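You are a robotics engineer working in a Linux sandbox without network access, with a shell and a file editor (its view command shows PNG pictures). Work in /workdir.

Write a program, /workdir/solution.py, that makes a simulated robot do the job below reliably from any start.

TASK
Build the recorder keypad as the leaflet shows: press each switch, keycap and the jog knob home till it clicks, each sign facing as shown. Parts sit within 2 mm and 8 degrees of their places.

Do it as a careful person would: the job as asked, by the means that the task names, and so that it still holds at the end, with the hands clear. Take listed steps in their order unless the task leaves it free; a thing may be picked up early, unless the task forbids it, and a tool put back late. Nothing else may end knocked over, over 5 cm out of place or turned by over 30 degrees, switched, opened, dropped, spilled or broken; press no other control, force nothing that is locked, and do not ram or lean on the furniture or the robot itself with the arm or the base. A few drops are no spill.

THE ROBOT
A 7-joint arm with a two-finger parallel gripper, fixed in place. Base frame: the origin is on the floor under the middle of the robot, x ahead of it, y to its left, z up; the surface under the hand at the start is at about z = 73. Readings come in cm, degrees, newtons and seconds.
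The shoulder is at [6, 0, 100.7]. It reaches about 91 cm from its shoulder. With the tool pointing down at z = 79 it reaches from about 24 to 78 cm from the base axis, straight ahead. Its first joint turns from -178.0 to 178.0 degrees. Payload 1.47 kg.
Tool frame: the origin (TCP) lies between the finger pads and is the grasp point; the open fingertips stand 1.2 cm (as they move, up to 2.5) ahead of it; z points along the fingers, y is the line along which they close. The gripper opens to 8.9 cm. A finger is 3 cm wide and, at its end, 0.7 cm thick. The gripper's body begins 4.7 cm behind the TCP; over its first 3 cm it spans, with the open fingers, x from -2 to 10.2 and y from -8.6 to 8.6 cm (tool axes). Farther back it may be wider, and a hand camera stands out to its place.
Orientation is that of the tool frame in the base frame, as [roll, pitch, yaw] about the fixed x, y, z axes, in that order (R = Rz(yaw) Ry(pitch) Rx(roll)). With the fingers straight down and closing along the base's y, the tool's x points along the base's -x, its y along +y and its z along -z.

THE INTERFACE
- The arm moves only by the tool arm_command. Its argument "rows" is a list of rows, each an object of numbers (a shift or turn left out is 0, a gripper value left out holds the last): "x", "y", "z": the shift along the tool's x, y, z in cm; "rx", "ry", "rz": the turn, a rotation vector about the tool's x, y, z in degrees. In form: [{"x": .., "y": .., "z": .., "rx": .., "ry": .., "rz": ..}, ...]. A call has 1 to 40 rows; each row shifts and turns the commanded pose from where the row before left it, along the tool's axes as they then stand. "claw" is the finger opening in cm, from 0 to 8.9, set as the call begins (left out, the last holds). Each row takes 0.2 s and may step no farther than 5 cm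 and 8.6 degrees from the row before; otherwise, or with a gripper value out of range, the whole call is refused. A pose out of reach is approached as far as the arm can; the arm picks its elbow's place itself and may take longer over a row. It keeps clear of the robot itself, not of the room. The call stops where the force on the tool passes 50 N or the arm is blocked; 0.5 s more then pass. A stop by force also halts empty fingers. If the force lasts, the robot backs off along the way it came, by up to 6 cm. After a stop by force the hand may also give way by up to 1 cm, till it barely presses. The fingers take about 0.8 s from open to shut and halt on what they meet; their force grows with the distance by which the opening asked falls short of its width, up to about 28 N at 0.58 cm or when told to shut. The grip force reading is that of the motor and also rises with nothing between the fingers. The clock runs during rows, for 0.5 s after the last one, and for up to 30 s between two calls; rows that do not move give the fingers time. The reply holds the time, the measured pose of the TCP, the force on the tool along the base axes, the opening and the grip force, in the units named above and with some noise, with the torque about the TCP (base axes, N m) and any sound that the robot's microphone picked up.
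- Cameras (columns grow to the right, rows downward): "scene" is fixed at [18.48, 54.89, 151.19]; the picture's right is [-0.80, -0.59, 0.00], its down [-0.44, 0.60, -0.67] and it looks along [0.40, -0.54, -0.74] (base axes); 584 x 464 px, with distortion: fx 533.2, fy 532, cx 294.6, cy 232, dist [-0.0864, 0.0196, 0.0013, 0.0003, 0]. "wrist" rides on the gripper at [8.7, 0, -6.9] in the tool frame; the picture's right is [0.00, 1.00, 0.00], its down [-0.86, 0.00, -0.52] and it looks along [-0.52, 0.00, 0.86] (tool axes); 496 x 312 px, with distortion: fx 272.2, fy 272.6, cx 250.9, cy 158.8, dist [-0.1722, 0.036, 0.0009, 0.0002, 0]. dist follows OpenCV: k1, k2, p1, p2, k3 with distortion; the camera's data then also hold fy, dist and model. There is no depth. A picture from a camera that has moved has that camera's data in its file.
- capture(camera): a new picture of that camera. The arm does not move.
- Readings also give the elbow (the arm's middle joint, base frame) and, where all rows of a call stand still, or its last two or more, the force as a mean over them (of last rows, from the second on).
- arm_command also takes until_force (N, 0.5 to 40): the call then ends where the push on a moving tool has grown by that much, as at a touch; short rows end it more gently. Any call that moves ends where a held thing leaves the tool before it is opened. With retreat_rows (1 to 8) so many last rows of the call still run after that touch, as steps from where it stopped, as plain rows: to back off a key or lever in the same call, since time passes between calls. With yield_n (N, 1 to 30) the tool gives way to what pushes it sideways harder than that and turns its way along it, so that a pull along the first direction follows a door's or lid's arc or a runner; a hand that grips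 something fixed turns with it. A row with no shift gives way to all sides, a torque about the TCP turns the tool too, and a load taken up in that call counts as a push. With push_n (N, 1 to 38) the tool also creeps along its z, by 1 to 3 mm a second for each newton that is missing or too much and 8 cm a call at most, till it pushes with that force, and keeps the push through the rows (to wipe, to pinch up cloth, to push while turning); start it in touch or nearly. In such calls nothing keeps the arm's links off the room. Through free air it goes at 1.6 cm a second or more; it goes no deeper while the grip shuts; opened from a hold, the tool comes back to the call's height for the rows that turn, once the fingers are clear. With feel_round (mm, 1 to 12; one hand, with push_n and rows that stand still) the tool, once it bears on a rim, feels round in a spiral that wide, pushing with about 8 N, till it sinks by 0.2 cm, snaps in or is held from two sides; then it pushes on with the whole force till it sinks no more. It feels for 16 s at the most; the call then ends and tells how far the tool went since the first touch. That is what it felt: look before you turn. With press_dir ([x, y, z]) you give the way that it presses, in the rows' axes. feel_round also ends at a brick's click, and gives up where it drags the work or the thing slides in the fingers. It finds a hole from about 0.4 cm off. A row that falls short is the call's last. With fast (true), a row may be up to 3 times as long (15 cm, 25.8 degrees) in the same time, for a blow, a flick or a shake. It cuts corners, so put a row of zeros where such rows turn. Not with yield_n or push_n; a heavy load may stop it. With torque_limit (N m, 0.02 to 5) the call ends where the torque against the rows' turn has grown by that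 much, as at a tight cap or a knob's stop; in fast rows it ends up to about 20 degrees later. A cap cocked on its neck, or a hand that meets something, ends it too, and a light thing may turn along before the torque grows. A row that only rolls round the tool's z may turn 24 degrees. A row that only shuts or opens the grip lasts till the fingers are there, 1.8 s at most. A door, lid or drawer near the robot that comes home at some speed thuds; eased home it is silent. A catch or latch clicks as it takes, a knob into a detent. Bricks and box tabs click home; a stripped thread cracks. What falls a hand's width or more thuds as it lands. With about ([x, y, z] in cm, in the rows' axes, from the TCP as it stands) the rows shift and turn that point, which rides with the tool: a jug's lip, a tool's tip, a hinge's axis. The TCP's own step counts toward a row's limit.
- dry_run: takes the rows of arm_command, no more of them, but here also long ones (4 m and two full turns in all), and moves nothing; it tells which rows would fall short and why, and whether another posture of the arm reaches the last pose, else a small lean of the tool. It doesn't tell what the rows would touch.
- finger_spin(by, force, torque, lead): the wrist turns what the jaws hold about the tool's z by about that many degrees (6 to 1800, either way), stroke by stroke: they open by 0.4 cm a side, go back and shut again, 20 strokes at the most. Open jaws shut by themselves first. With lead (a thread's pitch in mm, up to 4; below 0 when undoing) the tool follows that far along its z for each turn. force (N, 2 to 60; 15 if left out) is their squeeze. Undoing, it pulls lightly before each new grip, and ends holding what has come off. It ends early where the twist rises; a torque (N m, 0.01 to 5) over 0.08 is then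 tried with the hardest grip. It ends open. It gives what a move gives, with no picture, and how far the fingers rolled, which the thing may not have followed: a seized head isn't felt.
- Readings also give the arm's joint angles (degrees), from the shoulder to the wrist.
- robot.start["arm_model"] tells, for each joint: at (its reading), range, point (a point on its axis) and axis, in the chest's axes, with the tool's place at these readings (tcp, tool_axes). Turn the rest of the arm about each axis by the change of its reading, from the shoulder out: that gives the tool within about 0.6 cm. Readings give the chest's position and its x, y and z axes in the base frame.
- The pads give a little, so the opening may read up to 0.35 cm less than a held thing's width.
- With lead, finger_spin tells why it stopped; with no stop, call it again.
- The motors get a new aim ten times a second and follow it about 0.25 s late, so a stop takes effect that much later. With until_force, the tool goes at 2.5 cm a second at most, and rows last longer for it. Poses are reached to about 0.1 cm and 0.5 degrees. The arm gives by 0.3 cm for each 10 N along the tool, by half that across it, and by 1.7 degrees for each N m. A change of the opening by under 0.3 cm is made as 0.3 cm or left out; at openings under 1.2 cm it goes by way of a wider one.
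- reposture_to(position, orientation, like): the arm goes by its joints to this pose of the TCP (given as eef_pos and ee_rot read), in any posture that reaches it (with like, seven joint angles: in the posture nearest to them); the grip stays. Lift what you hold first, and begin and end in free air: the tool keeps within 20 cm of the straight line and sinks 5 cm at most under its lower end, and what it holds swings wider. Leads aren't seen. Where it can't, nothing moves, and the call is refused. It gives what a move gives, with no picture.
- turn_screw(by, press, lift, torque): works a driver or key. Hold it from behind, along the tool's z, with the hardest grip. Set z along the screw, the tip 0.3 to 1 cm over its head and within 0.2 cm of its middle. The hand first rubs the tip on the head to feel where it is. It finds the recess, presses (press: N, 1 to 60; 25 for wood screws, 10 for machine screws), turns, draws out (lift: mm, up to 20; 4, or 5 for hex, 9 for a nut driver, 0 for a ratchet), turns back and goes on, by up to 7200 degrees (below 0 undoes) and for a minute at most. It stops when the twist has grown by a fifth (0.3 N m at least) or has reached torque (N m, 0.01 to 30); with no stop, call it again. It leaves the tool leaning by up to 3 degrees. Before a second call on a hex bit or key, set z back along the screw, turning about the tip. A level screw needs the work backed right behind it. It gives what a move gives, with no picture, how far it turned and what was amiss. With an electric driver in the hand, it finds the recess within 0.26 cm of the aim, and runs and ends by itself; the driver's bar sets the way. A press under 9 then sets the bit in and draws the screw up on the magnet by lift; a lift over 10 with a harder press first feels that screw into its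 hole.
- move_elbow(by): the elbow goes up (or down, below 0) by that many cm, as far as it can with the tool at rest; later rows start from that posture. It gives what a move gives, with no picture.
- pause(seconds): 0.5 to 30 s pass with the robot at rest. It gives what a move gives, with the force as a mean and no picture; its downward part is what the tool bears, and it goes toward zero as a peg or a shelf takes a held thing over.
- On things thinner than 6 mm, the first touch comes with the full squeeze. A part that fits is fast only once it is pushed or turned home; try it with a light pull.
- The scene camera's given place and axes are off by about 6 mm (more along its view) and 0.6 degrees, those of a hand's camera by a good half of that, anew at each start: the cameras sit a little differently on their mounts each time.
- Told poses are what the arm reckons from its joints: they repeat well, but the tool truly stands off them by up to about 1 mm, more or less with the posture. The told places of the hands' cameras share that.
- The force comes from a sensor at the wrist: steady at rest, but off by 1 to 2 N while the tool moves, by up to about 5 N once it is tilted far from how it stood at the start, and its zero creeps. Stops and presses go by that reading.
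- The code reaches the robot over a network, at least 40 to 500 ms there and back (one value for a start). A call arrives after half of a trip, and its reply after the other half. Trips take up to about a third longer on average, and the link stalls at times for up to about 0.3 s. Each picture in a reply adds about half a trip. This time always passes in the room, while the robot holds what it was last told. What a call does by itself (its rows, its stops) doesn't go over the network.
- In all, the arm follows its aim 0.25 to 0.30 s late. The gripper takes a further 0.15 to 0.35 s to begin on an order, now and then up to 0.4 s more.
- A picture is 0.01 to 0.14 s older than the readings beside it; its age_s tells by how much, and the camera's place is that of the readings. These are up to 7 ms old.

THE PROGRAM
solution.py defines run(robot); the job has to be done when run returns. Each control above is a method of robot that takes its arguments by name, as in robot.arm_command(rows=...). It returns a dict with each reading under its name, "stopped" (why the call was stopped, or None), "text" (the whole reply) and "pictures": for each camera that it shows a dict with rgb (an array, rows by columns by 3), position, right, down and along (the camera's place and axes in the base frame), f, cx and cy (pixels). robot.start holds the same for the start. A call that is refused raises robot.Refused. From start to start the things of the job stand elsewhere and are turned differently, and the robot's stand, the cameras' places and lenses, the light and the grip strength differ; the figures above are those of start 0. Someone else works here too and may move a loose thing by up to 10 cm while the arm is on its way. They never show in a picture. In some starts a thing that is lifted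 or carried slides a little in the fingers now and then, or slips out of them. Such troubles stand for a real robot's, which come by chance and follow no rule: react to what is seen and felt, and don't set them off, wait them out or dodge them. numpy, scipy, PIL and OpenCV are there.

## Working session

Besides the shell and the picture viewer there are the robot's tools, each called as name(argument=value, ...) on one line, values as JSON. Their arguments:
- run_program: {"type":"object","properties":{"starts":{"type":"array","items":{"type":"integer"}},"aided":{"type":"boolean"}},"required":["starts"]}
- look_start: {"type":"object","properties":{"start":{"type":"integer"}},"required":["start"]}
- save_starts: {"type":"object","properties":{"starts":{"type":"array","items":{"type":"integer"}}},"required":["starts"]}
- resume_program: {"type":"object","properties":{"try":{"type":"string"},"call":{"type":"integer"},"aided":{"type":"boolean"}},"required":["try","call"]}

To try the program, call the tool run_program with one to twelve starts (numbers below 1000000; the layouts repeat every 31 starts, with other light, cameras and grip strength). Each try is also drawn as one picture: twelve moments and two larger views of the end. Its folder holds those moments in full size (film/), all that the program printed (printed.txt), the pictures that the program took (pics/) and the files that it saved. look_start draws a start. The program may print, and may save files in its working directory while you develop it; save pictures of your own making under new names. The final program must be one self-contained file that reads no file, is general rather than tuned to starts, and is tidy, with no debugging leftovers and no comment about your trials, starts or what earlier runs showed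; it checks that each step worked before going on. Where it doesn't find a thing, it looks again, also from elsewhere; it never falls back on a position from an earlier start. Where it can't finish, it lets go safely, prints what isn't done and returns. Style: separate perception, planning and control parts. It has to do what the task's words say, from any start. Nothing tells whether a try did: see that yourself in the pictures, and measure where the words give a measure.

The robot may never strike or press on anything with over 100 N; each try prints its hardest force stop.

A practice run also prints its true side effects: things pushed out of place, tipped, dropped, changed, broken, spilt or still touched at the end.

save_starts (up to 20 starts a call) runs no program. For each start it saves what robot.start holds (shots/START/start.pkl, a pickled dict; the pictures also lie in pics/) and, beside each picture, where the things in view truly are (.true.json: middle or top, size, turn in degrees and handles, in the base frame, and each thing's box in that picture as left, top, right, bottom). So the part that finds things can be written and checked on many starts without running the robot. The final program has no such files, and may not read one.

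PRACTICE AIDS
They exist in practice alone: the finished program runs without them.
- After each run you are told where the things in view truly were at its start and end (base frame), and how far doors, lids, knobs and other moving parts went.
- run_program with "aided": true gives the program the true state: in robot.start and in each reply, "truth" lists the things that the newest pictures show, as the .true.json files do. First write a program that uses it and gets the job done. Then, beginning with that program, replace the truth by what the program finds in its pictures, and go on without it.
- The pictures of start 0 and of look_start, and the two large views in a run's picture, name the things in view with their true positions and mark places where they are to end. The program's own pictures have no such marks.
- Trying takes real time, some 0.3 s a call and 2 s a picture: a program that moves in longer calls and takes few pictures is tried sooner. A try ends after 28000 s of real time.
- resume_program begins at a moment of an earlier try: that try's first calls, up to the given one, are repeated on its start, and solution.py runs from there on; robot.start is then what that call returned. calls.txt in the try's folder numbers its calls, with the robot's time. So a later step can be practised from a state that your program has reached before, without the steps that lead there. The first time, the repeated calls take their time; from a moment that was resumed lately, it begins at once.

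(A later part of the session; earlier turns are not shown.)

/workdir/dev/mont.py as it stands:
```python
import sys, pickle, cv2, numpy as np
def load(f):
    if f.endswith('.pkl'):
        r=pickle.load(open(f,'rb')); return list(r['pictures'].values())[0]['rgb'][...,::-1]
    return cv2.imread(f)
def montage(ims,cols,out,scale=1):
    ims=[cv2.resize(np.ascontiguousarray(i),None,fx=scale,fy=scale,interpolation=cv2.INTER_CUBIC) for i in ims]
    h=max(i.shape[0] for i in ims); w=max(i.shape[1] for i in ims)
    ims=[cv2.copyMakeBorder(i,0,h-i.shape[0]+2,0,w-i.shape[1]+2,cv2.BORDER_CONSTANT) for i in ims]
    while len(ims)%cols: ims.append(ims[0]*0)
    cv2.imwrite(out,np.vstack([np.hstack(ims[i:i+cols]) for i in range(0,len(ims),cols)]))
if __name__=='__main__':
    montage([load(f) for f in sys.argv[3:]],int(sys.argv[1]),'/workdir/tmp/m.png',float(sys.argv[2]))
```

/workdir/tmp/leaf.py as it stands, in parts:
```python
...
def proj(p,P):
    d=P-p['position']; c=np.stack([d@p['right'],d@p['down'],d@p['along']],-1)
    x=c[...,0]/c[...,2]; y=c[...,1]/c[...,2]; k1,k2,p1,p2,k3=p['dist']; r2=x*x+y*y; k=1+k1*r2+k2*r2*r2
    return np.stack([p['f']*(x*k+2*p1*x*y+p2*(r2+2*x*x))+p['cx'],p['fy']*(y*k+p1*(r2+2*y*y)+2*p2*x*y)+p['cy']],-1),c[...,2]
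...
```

run_program(starts=[37,42,43,46,48,52,53,61], aided=true)

```text
start 37: the program ran to its end; ended at 70 s after 66 calls; force stops 0; side effects: none; picture: runs/009_start37/film.png
truly, at the start (base frame, cm): keypad case middle [59.0, 17.3, 75.4], turned -90.0 degrees; key switch middle [66.2, 31.1, 74.8], turned 5.0 degrees; key switch middle [71.7, 31.5, 74.8], turned -12.0 degrees; key switch middle [73.7, 10.2, 74.0], turned -110.0 degrees; key switch middle [74.0, 7.4, 73.8], turned 94.0 degrees; key switch middle [69.9, 38.7, 74.8], turned -56.0 degrees; key switch middle [68.5, 7.3, 75.2], turned -90.0 degrees; white keycap middle [62.9, 1.1, 74.3], turned -26.0 degrees; blue keycap middle [55.9, 41.3, 74.3], turned -174.0 degrees; black keycap middle [62.8, 43.4, 74.3], turned 153.0 degrees; green keycap middle [52.1, -14.0, 74.3], turned 36.0 degrees; yellow keycap middle [73.0, 27.7, 74.0], turned -37.0 degrees; red keycap middle [56.4, -21.6, 73.5], turned 139.0 degrees; jog knob middle [46.7, 43.8, 74.2], turned -67.0 degrees; blue work board middle [60.0, 17.3, 73.4], turned -90.0 degrees; switch holder middle [68.5, 17.3, 74.4], turned -90.0 degrees
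truly, at the end (base frame, cm): keypad case middle [59.0, 17.3, 75.4], turned -90.0 degrees; key switch middle [66.2, 31.1, 74.8], turned 5.0 degrees; key switch middle [71.7, 31.5, 74.8], turned -12.0 degrees; key switch middle [73.7, 10.2, 74.0], turned -110.0 degrees; key switch middle [74.0, 7.4, 73.8], turned 94.0 degrees; key switch middle [69.9, 38.7, 74.8], turned -56.0 degrees; key switch middle [68.5, 7.3, 75.2], turned -90.0 degrees; white keycap middle [62.9, 1.1, 74.3], turned -26.0 degrees; blue keycap middle [55.9, 41.3, 74.3], turned -174.0 degrees; black keycap middle [62.8, 43.4, 74.3], turned 153.0 degrees; green keycap middle [52.1, -14.0, 74.3], turned 36.0 degrees; yellow keycap middle [73.0, 27.7, 74.0], turned -37.0 degrees; red keycap middle [56.4, -21.6, 73.5], turned 139.0 degrees; jog knob middle [46.7, 43.8, 74.2], turned -67.0 degrees; green patch plug middle [73.2, 43.3, 73.6], turned 180.0 degrees; green patch lead middle [75.3, 53.4, 73.3]
92.92046976089478 34 13

start 42: the program ran to its end; ended at 66 s after 66 calls; force stops 0; side effects: none; picture: runs/009_start42/film.png
truly, at the start (base frame, cm): keypad case middle [59.0, 12.3, 75.4], turned -90.0 degrees; key switch middle [60.3, -3.2, 74.8], turned -25.0 degrees; key switch middle [68.2, -6.7, 74.8], turned 34.0 degrees; key switch middle [74.9, 3.8, 73.9], turned -7.0 degrees; key switch middle [60.0, -6.8, 74.8], turned 66.0 degrees; key switch middle [74.2, 15.2, 73.9], turned -89.0 degrees; key switch middle [65.7, 32.8, 74.8], turned 147.0 degrees; white keycap middle [72.9, 0.3, 74.0], turned 112.0 degrees; blue keycap middle [48.4, 37.6, 74.3], turned -95.0 degrees; black keycap middle [58.6, 37.2, 74.3], turned 143.0 degrees; green keycap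 middle [50.7, -13.1, 74.3], turned -148.0 degrees; yellow keycap middle [64.3, 28.6, 74.3], turned -169.0 degrees; red keycap middle [51.2, -5.8, 74.3], turned 123.0 degrees; jog knob middle [56.3, 32.0, 74.5], turned -174.0 degrees; blue work board middle [60.0, 12.3, 73.4], turned -90.0 degrees; switch holder middle [68.5, 12.3, 74.4], turned -90.0 degrees
truly, at the end (base frame, cm): key switch middle [65.7, 32.8, 74.8], turned 147.0 degrees; white keycap middle [72.9, 0.3, 74.0], turned 112.0 degrees; blue keycap middle [48.4, 37.6, 74.3], turned -95.0 degrees; black keycap middle [58.6, 37.2, 74.3], turned 143.0 degrees; green keycap middle [50.7, -13.1, 74.3], turned -148.0 degrees; yellow keycap middle [64.3, 28.6, 74.3], turned -169.0 degrees; red keycap middle [51.2, -5.8, 74.3], turned 123.0 degrees; jog knob middle [56.3, 32.0, 74.5], turned -174.0 degrees; blue work board middle [60.0, 12.3, 73.4], turned -90.0 degrees; green patch plug middle [73.2, 38.3, 73.6], turned 180.0 degrees; green patch lead middle [75.3, 48.4, 73.3]; switch holder middle [68.5, 12.3, 74.4], turned -90.0 degrees; green patch plug middle [77.4, 38.3, 73.6], turned 180.0 degrees; red patch plug middle [81.6, 38.3, 73.6], turned 180.0 degrees
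89.3398060798645 34 13

start 43: the program ran to its end; ended at 76 s after 66 calls; force stops 0; side effects: none; picture: runs/009_start43/film.png
truly, at the start (base frame, cm): keypad case middle [59.0, -17.7, 75.4], turned -90.0 degrees; key switch middle [74.7, -14.4, 74.0], turned -50.0 degrees; key switch middle [68.6, 1.5, 74.8], turned -153.0 degrees; key switch middle [74.5, -0.2, 74.0], turned 8.0 degrees; key switch middle [73.8, -17.6, 73.8], turned 92.0 degrees; key switch middle [70.9, -2.4, 74.8], turned 114.0 degrees; key switch middle [63.3, -31.3, 74.8], turned 134.0 degrees; white keycap middle [74.3, -31.3, 73.5], turned -10.0 degrees; blue keycap middle [46.8, 1.6, 73.9], turned -106.0 degrees; black keycap middle [63.2, 7.5, 74.3], turned -165.0 degrees; green keycap middle [48.4, -53.9, 73.5], turned 13.0 degrees; yellow keycap middle [66.7, -2.4, 74.3], turned -153.0 degrees; red keycap middle [59.2, -44.9, 74.3], turned -16.0 degrees; jog knob middle [48.6, 7.6, 74.5], turned -164.0 degrees; blue work board middle [60.0, -17.7, 73.4], turned -90.0 degrees
truly, at the end (base frame, cm): keypad case middle [59.0, -17.7, 75.4], turned -90.0 degrees; key switch middle [74.7, -14.4, 74.0], turned -50.0 degrees; key switch middle [68.6, 1.5, 74.8], turned -153.0 degrees; key switch middle [74.5, -0.2, 74.0], turned 8.0 degrees; key switch middle [73.8, -17.6, 73.8], turned 92.0 degrees; key switch middle [70.9, -2.4, 74.8], turned 114.0 degrees; white keycap middle [74.3, -31.3, 73.5], turned -10.0 degrees; blue keycap middle [46.8, 1.6, 73.9], turned -106.0 degrees; black keycap middle [63.2, 7.5, 74.3], turned -165.0 degrees; green keycap middle [48.4, -53.9, 73.5], turned 13.0 degrees; yellow keycap middle [66.7, -2.4, 74.3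], turned -153.0 degrees; jog knob middle [48.6, 7.6, 74.5], turned -164.0 degrees; blue work board middle [60.0, -17.7, 73.4], turned -90.0 degrees; switch holder middle [68.5, -17.7, 74.4], turned -90.0 degrees; green patch plug middle [73.2, 8.3, 73.6], turned 180.0 degrees; green patch plug middle [77.4, 8.3, 73.6], turned 180.0 degrees
truly, parts that move: cooler swing button slides from 0 (shut) to 1 (open) mm: -0 at the start, -0 to -0 on the way, -0 at the end; cooler cool button slides from 0 (shut) to 1 (open) mm: -0 at the start, -0 to -0 on the way, -0 at the end
96.60567259788513 34 13

start 46: the program ran to its end; ended at 68 s after 64 calls; force stops 0; side effects: none; picture: runs/009_start46/film.png
truly, at the start (base frame, cm): keypad case middle [64.0, 12.3, 75.4], turned -90.0 degrees; key switch middle [71.1, -6.7, 74.8], turned 40.0 degrees; key switch middle [70.4, 16.7, 74.8], turned 30.0 degrees; key switch middle [68.4, -3.0, 74.8], turned -163.0 degrees; key switch middle [73.6, 29.1, 74.8], turned -125.0 degrees; key switch middle [78.9, 10.6, 74.0], turned 21.0 degrees; key switch middle [70.6, 11.6, 74.8], turned 173.0 degrees; white keycap middle [77.6, -2.5, 74.1], turned 108.0 degrees; blue keycap middle [63.5, 33.9, 74.3], turned -24.0 degrees; black keycap middle [59.9, 35.2, 74.3], turned 101.0 degrees; green keycap middle [49.8, -10.5, 73.5], turned 115.0 degrees; yellow keycap middle [79.6, 27.3, 73.5], turned 148.0 degrees; red keycap middle [72.7, -10.9, 74.3], turned -74.0 degrees; jog knob middle [49.3, 29.9, 73.7], turned 179.0 degrees; blue work board middle [65.0, 12.3, 73.4], turned -90.0 degrees
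truly, at the end (base frame, cm): keypad case middle [64.0, 12.3, 75.4], turned -90.0 degrees; key switch middle [71.1, -6.7, 74.8], turned 40.0 degrees; key switch middle [70.4, 16.7, 74.8], turned 30.0 degrees; key switch middle [68.4, -3.0, 74.8], turned -163.0 degrees; key switch middle [78.9, 10.6, 74.0], turned 21.0 degrees; key switch middle [70.6, 11.6, 74.8], turned 173.0 degrees; white keycap middle [77.6, -2.5, 74.1], turned 108.0 degrees; blue keycap middle [63.5, 33.9, 74.3], turned -24.0 degrees; black keycap middle [59.9, 35.2, 74.3], turned 101.0 degrees; green keycap middle [49.8, -10.5, 73.5], turned 115.0 degrees; red keycap middle [72.7, -10.9, 74.3], turned -74.0 degrees; jog knob middle [49.3, 29.9, 73.7], turned 179.0 degrees; green patch lead middle [80.3, 48.4, 73.3]; green patch plug middle [82.4, 38.4, 73.6], turned -180.0 degrees; red patch plug middle [86.6, 38.4, 73.6], turned 180.0 degrees; blue work board middle [65.0, 12.3, 73.4], turned -90.0 degrees
unreachable [ 67.         -27.6035928   88.60471437]
91.57685995101929 33 13

start 48: the program ran to its end; ended at 79 s after 66 calls; force stops 0; side effects: none; picture: runs/009_start48/film.png
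truly, at the start (base frame, cm): keypad case middle [59.0, 12.3, 75.4], turned -90.0 degrees; key switch middle [76.8, 14.9, 74.0], turned 1.0 degrees; key switch middle [75.6, 32.6, 73.9], turned -24.0 degrees; key switch middle [74.0, 22.7, 74.0], turned -81.0 degrees; key switch middle [66.4, 28.4, 74.8], turned 132.0 degrees; key switch middle [65.4, 9.9, 74.8], turned 99.0 degrees; key switch middle [74.7, 1.3, 74.0], turned -102.0 degrees; white keycap middle [73.2, 4.9, 73.9], turned 29.0 degrees; blue keycap middle [44.1, 0.4, 73.5], turned 108.0 degrees; black keycap middle [59.4, 31.4, 74.3], turned 158.0 degrees; green keycap middle [44.6, -11.0, 73.5], turned 17.0 degrees; yellow keycap middle [64.4, -0.8, 74.3], turned -159.0 degrees; red keycap middle [58.3, -6.4, 74.3], turned -55.0 degrees; jog knob middle [54.3, 37.6, 74.5], turned -66.0 degrees
truly, at the end (base frame, cm): keypad case middle [59.0, 12.3, 75.4], turned -90.0 degrees; key switch middle [76.8, 14.9, 74.0], turned 1.0 degrees; key switch middle [75.6, 32.6, 73.9], turned -24.0 degrees; key switch middle [74.0, 22.7, 74.0], turned -81.0 degrees; key switch middle [66.4, 28.4, 74.8], turned 132.0 degrees; blue keycap middle [44.1, 0.4, 73.5], turned 108.0 degrees; black keycap middle [59.4, 31.4, 74.3], turned 158.0 degrees; green keycap middle [44.6, -11.0, 73.5], turned 17.0 degrees; yellow keycap middle [64.4, -0.8, 74.3], turned -159.0 degrees; red keycap middle [58.3, -6.4, 74.3], turned -55.0 degrees; jog knob middle [54.3, 37.6, 74.5], turned -66.0 degrees; green patch plug middle [73.2, 38.3, 73.6], turned 180.0 degrees; green patch plug middle [77.4, 38.3, 73.6], turned 180.0 degrees; red patch plug middle [81.6, 38.3, 73.6], turned 180.0 degrees; green patch lead middle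 [75.3, 48.4, 73.3]; red patch plug middle [85.8, 38.3, 73.6], turned 180.0 degrees
dev [ 1.09 -0.06  0.56 -0.   -0.03 -0.11] [ 27.  56.   0.  56. -20.  76. 126.] [175.3 -82.3 -90.8  56.3 -96.8 107.  135.7]
dev [ 1.53  2.41 -0.03  0.    0.   -0.  ] [34. 55.  0. 59.  2. 67. 93.] [175.2 -82.6 -90.4  66.6 -81.4  91.7 122.1]
dev [-4.58  3.9   0.15 -0.01  0.   -0.06] [29. 57.  0. 54.  2. 68. 92.] [175.3 -82.7 -90.5  65.9 -81.3  91.7 121.9]
96.96179127693176 34 13

start 52: the program ran to its end; ended at 87 s after 66 calls; force stops 0; side effects: none; picture: runs/009_start52/film.png
truly, at the start (base frame, cm): keypad case middle [59.0, 12.3, 75.4], turned -90.0 degrees; key switch middle [73.7, 23.2, 73.8], turned -103.0 degrees; key switch middle [75.6, 32.8, 73.9], turned 65.0 degrees; key switch middle [74.9, 6.0, 73.9], turned -73.0 degrees; key switch middle [69.3, -0.9, 74.8], turned 154.0 degrees; key switch middle [69.3, 28.8, 74.8], turned 131.0 degrees; key switch middle [76.4, 19.8, 73.8], turned 180.0 degrees; white keycap middle [74.5, -6.3, 73.5], turned 54.0 degrees; blue keycap middle [51.0, -0.9, 74.3], turned 175.0 degrees; black keycap middle [64.4, 38.2, 74.3], turned -177.0 degrees; green keycap middle [55.2, -17.9, 74.3], turned 179.0 degrees; yellow keycap middle [61.6, 34.1, 74.3], turned 71.0 degrees; red keycap middle [67.9, -9.8, 74.3], turned 125.0 degrees; jog knob middle [53.5, 35.2, 74.5], turned -70.0 degrees; blue work board middle [60.0, 12.3, 73.4], turned -90.0 degrees; switch holder middle [68.5, 12.3, 74.4], turned -90.0 degrees
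truly, at the end (base frame, cm): keypad case middle [59.0, 12.3, 75.4], turned -90.0 degrees; key switch middle [73.7, 23.2, 73.8], turned -103.0 degrees; key switch middle [75.6, 32.8, 73.9], turned 65.0 degrees; key switch middle [74.9, 6.0, 73.9], turned -73.0 degrees; key switch middle [69.3, -0.9, 74.8], turned 154.0 degrees; key switch middle [69.3, 28.8, 74.8], turned 131.0 degrees; key switch middle [76.4, 19.8, 73.8], turned 180.0 degrees; white keycap middle [74.5, -6.3, 73.5], turned 54.0 degrees; blue keycap middle [51.0, -0.9, 74.3], turned 175.0 degrees; black keycap middle [64.4, 38.2, 74.3], turned -177.0 degrees; green keycap middle [55.2, -17.9, 74.3], turned 179.0 degrees; yellow keycap middle [61.6, 34.1, 74.3], turned 71.0 degrees; red keycap middle [67.9, -9.8, 74.3], turned 125.0 degrees; jog knob middle [53.5, 35.2, 74.5], turned -70.0 degrees; green patch plug middle [73.2, 38.3, 73.6], turned 180.0 degrees; green patch plug middle [77.4, 38.3, 73.6], turned 180.0 degrees
106.73463344573975 34 13

start 53: the program ran to its end; ended at 72 s after 66 calls; force stops 0; side effects: none; picture: runs/009_start53/film.png
truly, at the start (base frame, cm): keypad case middle [47.8, -1.8, 75.2], turned -4.0 degrees; key switch middle [73.5, 33.2, 74.0], turned -112.0 degrees; key switch middle [66.5, 26.1, 74.8], turned 63.0 degrees; key switch middle [74.7, 3.3, 74.0], turned 126.0 degrees; key switch middle [76.1, -8.0, 73.9], turned 149.0 degrees; key switch middle [74.8, 17.4, 74.0], turned -41.0 degrees; key switch middle [66.6, -3.0, 74.8], turned 162.0 degrees; white keycap middle [74.5, 11.1, 73.5], turned -118.0 degrees; blue keycap middle [56.0, 35.6, 74.3], turned 178.0 degrees; black keycap middle [62.0, 35.8, 74.3], turned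 -82.0 degrees; green keycap middle [51.3, -15.0, 74.3], turned 68.0 degrees; yellow keycap middle [74.0, 21.8, 73.5], turned 137.0 degrees; red keycap middle [67.8, -9.9, 74.3], turned -149.0 degrees; jog knob middle [46.3, 36.6, 74.2], turned 86.0 degrees
truly, at the end (base frame, cm): keypad case middle [47.8, -1.8, 75.2], turned -4.0 degrees; key switch middle [73.5, 33.2, 74.0], turned -112.0 degrees; key switch middle [66.5, 26.1, 74.8], turned 63.0 degrees; key switch middle [74.8, 17.4, 74.0], turned -41.0 degrees; key switch middle [66.6, -3.0, 74.8], turned 162.0 degrees; blue keycap middle [56.0, 35.6, 74.3], turned 178.0 degrees; black keycap middle [62.0, 35.8, 74.3], turned -82.0 degrees; green keycap middle [51.3, -15.0, 74.3], turned 68.0 degrees; yellow keycap middle [74.0, 21.8, 73.5], turned 137.0 degrees; red keycap middle [67.8, -9.9, 74.3], turned -149.0 degrees; jog knob middle [46.3, 36.6, 74.2], turned 86.0 degrees; blue work board middle [60.0, 12.3, 73.4], turned -90.0 degrees; switch holder middle [68.5, 12.3, 74.4], turned -90.0 degrees; green patch plug middle [73.2, 38.3, 73.6], turned 180.0 degrees; green patch plug middle [77.4, 38.3, 73.6], turned 180.0 degrees; green patch lead middle [75.3, 48.4, 73.3]
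96.20350360870361 34 13

start 61: the program ran to its end; ended at 82 s after 62 calls; force stops 0; side effects: none; picture: runs/009_start61/film.png
truly, at the start (base frame, cm): keypad case middle [59.0, 2.3, 75.4], turned -90.0 degrees; key switch middle [64.7, 11.4, 74.6], turned 91.0 degrees; key switch middle [65.7, 19.1, 74.8], turned 81.0 degrees; key switch middle [75.3, -7.0, 74.0], turned -140.0 degrees; key switch middle [65.4, 15.1, 74.8], turned -94.0 degrees; key switch middle [74.4, -0.6, 74.0], turned -29.0 degrees; key switch middle [67.5, -18.6, 74.8], turned 175.0 degrees; white keycap middle [67.1, -12.5, 74.3], turned 165.0 degrees; blue keycap middle [56.1, 20.7, 74.3], turned 137.0 degrees; black keycap middle [47.5, 21.2, 74.1], turned -125.0 degrees; green keycap middle [51.6, -25.8, 74.3], turned -81.0 degrees; yellow keycap middle [74.8, 5.7, 73.5], turned -66.0 degrees; red keycap middle [63.4, -28.0, 74.3], turned -156.0 degrees; jog knob middle [53.9, 28.7, 74.5], turned 39.0 degrees
truly, at the end (base frame, cm): keypad case middle [59.0, 2.3, 75.4], turned -90.0 degrees; key switch middle [64.7, 11.4, 74.6], turned 91.0 degrees; key switch middle [65.7, 19.1, 74.8], turned 81.0 degrees; key switch middle [75.3, -7.0, 74.0], turned -140.0 degrees; key switch middle [65.4, 15.1, 74.8], turned -94.0 degrees; key switch middle [74.4, -0.6, 74.0], turned -29.0 degrees; key switch middle [67.5, -18.6, 74.8], turned 175.0 degrees; white keycap middle [67.1, -12.5, 74.3], turned 165.0 degrees; blue keycap middle [56.1, 20.7, 74.3], turned 137.0 degrees; black keycap middle [47.5, 21.2, 74.1], turned -125.0 degrees; green keycap middle [51.6, -25.8, 74.3], turned -81.0 degrees; yellow keycap middle [74.8, 5.7, 73.5], turned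 -66.0 degrees; red keycap middle [63.4, -28.0, 74.3], turned -156.0 degrees; jog knob middle [53.9, 28.7, 74.5], turned 39.0 degrees; blue work board middle [60.0, 2.3, 73.4], turned -90.0 degrees; switch holder middle [68.5, 2.3, 74.4], turned -90.0 degrees
unreachable [62.         42.2035928  88.60471437]
unreachable [62.         30.2035928  88.60471437]
102.1041145324707 32 13
```

```bash
cd /workdir; cat > dev/data.py <<'E'
import glob, pickle, sys
sys.path[:0]=['/workdir/dev','/workdir']
from mont import *
def datasets():
    return {int(f.split('start')[1].split('/')[0]):pickle.load(open(f,'rb')) for f in sorted(glob.glob('/workdir/runs/*/data.pkl'))}
E
python3 -c "
import sys; sys.path.insert(0,'dev')
from data import *
D=datasets()
ims=[p['pic']['rgb'][...,::-1] for p in D[53]['pics'] if p['tag'] in('over','survey')][:8]
for k,d in D.items():
    if k not in (53,17): ims.append([p['pic']['rgb'][...,::-1] for p in d['pics'] if p['tag']=='survey'][2 if k%2 else 4])
montage(ims,4,'tmp/m.png',.9)
"
```

```text
(no output)
```

View /workdir/tmp/m.png

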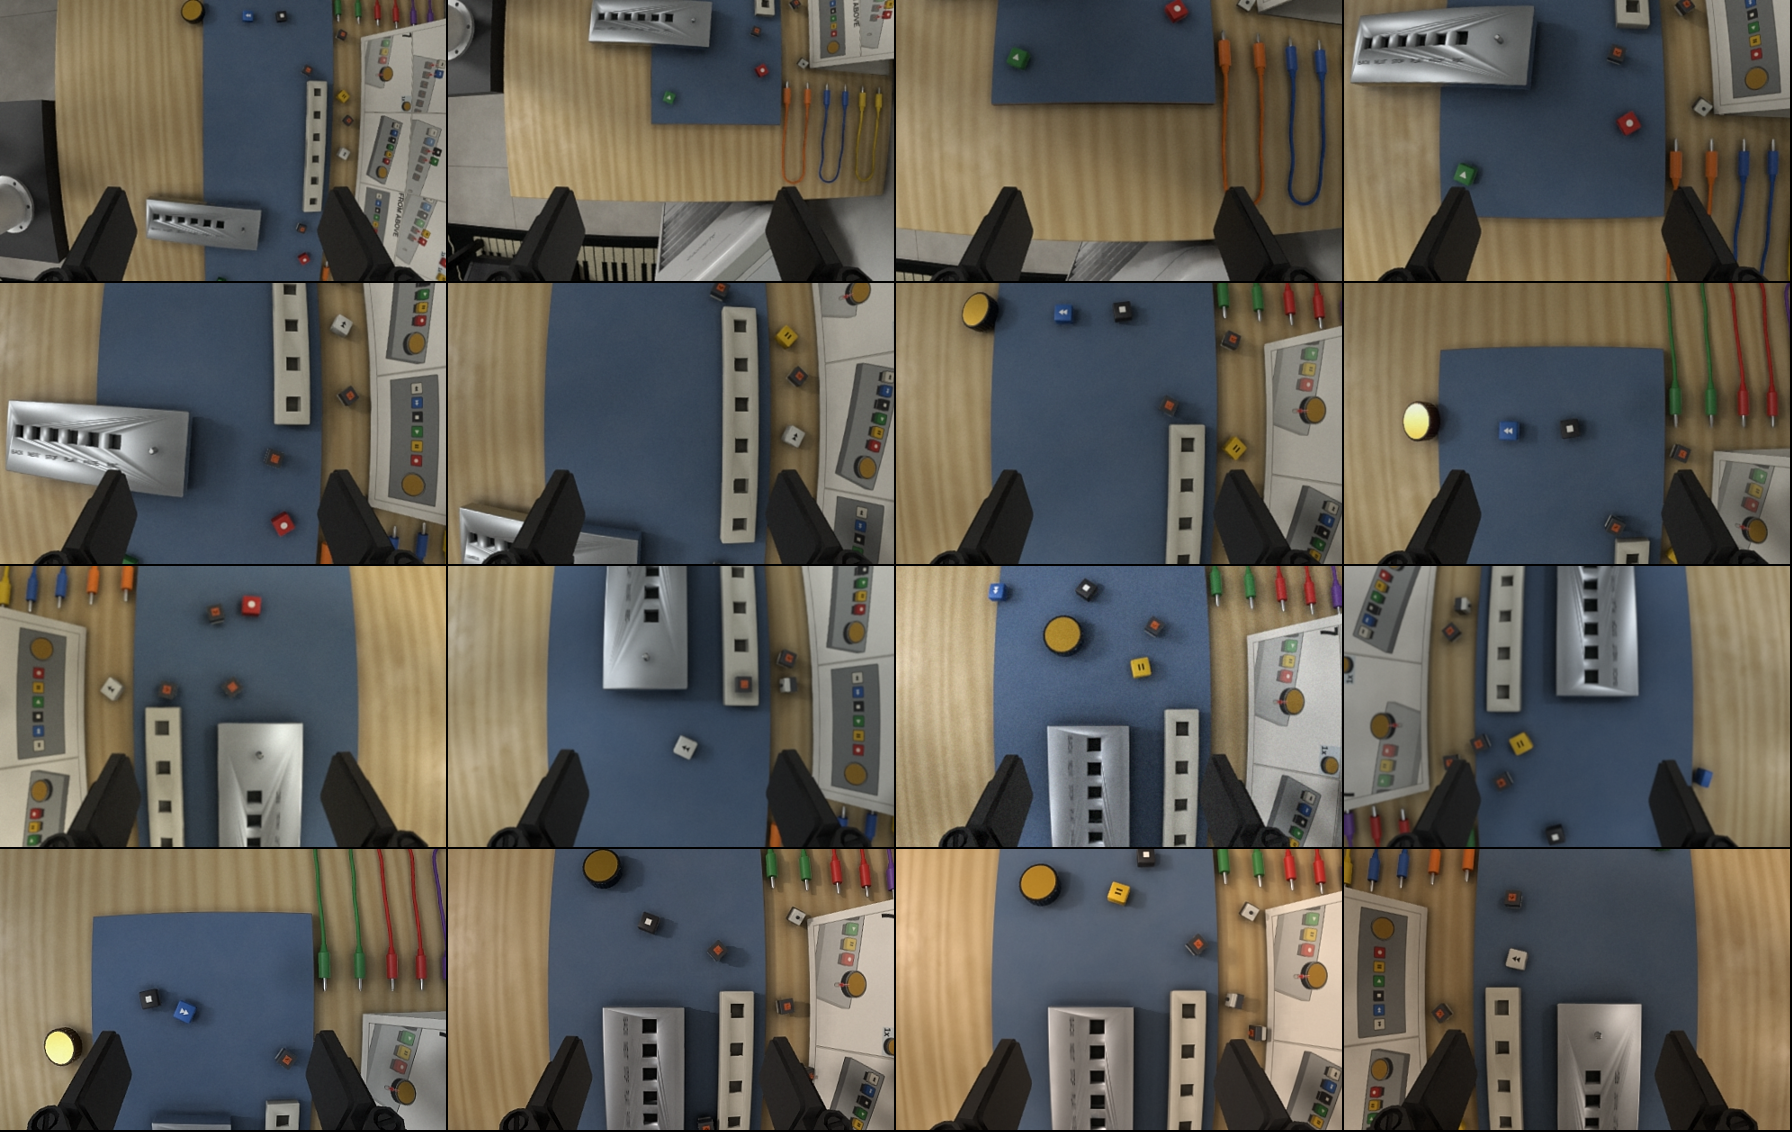

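```bash
cd /workdir; python3 -c "
import sys; sys.path[:0]=['dev','tmp']
from data import *; from leaf import proj
D=datasets(); ims=[]
for k,d in D.items():
  for p in d['pics']:
    if p['tag'][0]=='part':
      t=[t for t in d['truth'] if tuple(t['centre'])==p['tag'][2]][0]
      if t['tilt']>25 or t['centre'][2]==75.2:
        uv,z=proj(p['pic'],np.array(t['centre']))
        im=cv2.getRectSubPix(p['pic']['rgb'][...,::-1].copy(),(70,70),tuple(map(float,uv)))
        cv2.putText(im,f\"{k} T{t['tilt']}\",(1,8),0,.3,(255,0,255)); ims.append(im)
montage(ims,12,'tmp/m.png',2.1)
"
```

```text
(no output)
```

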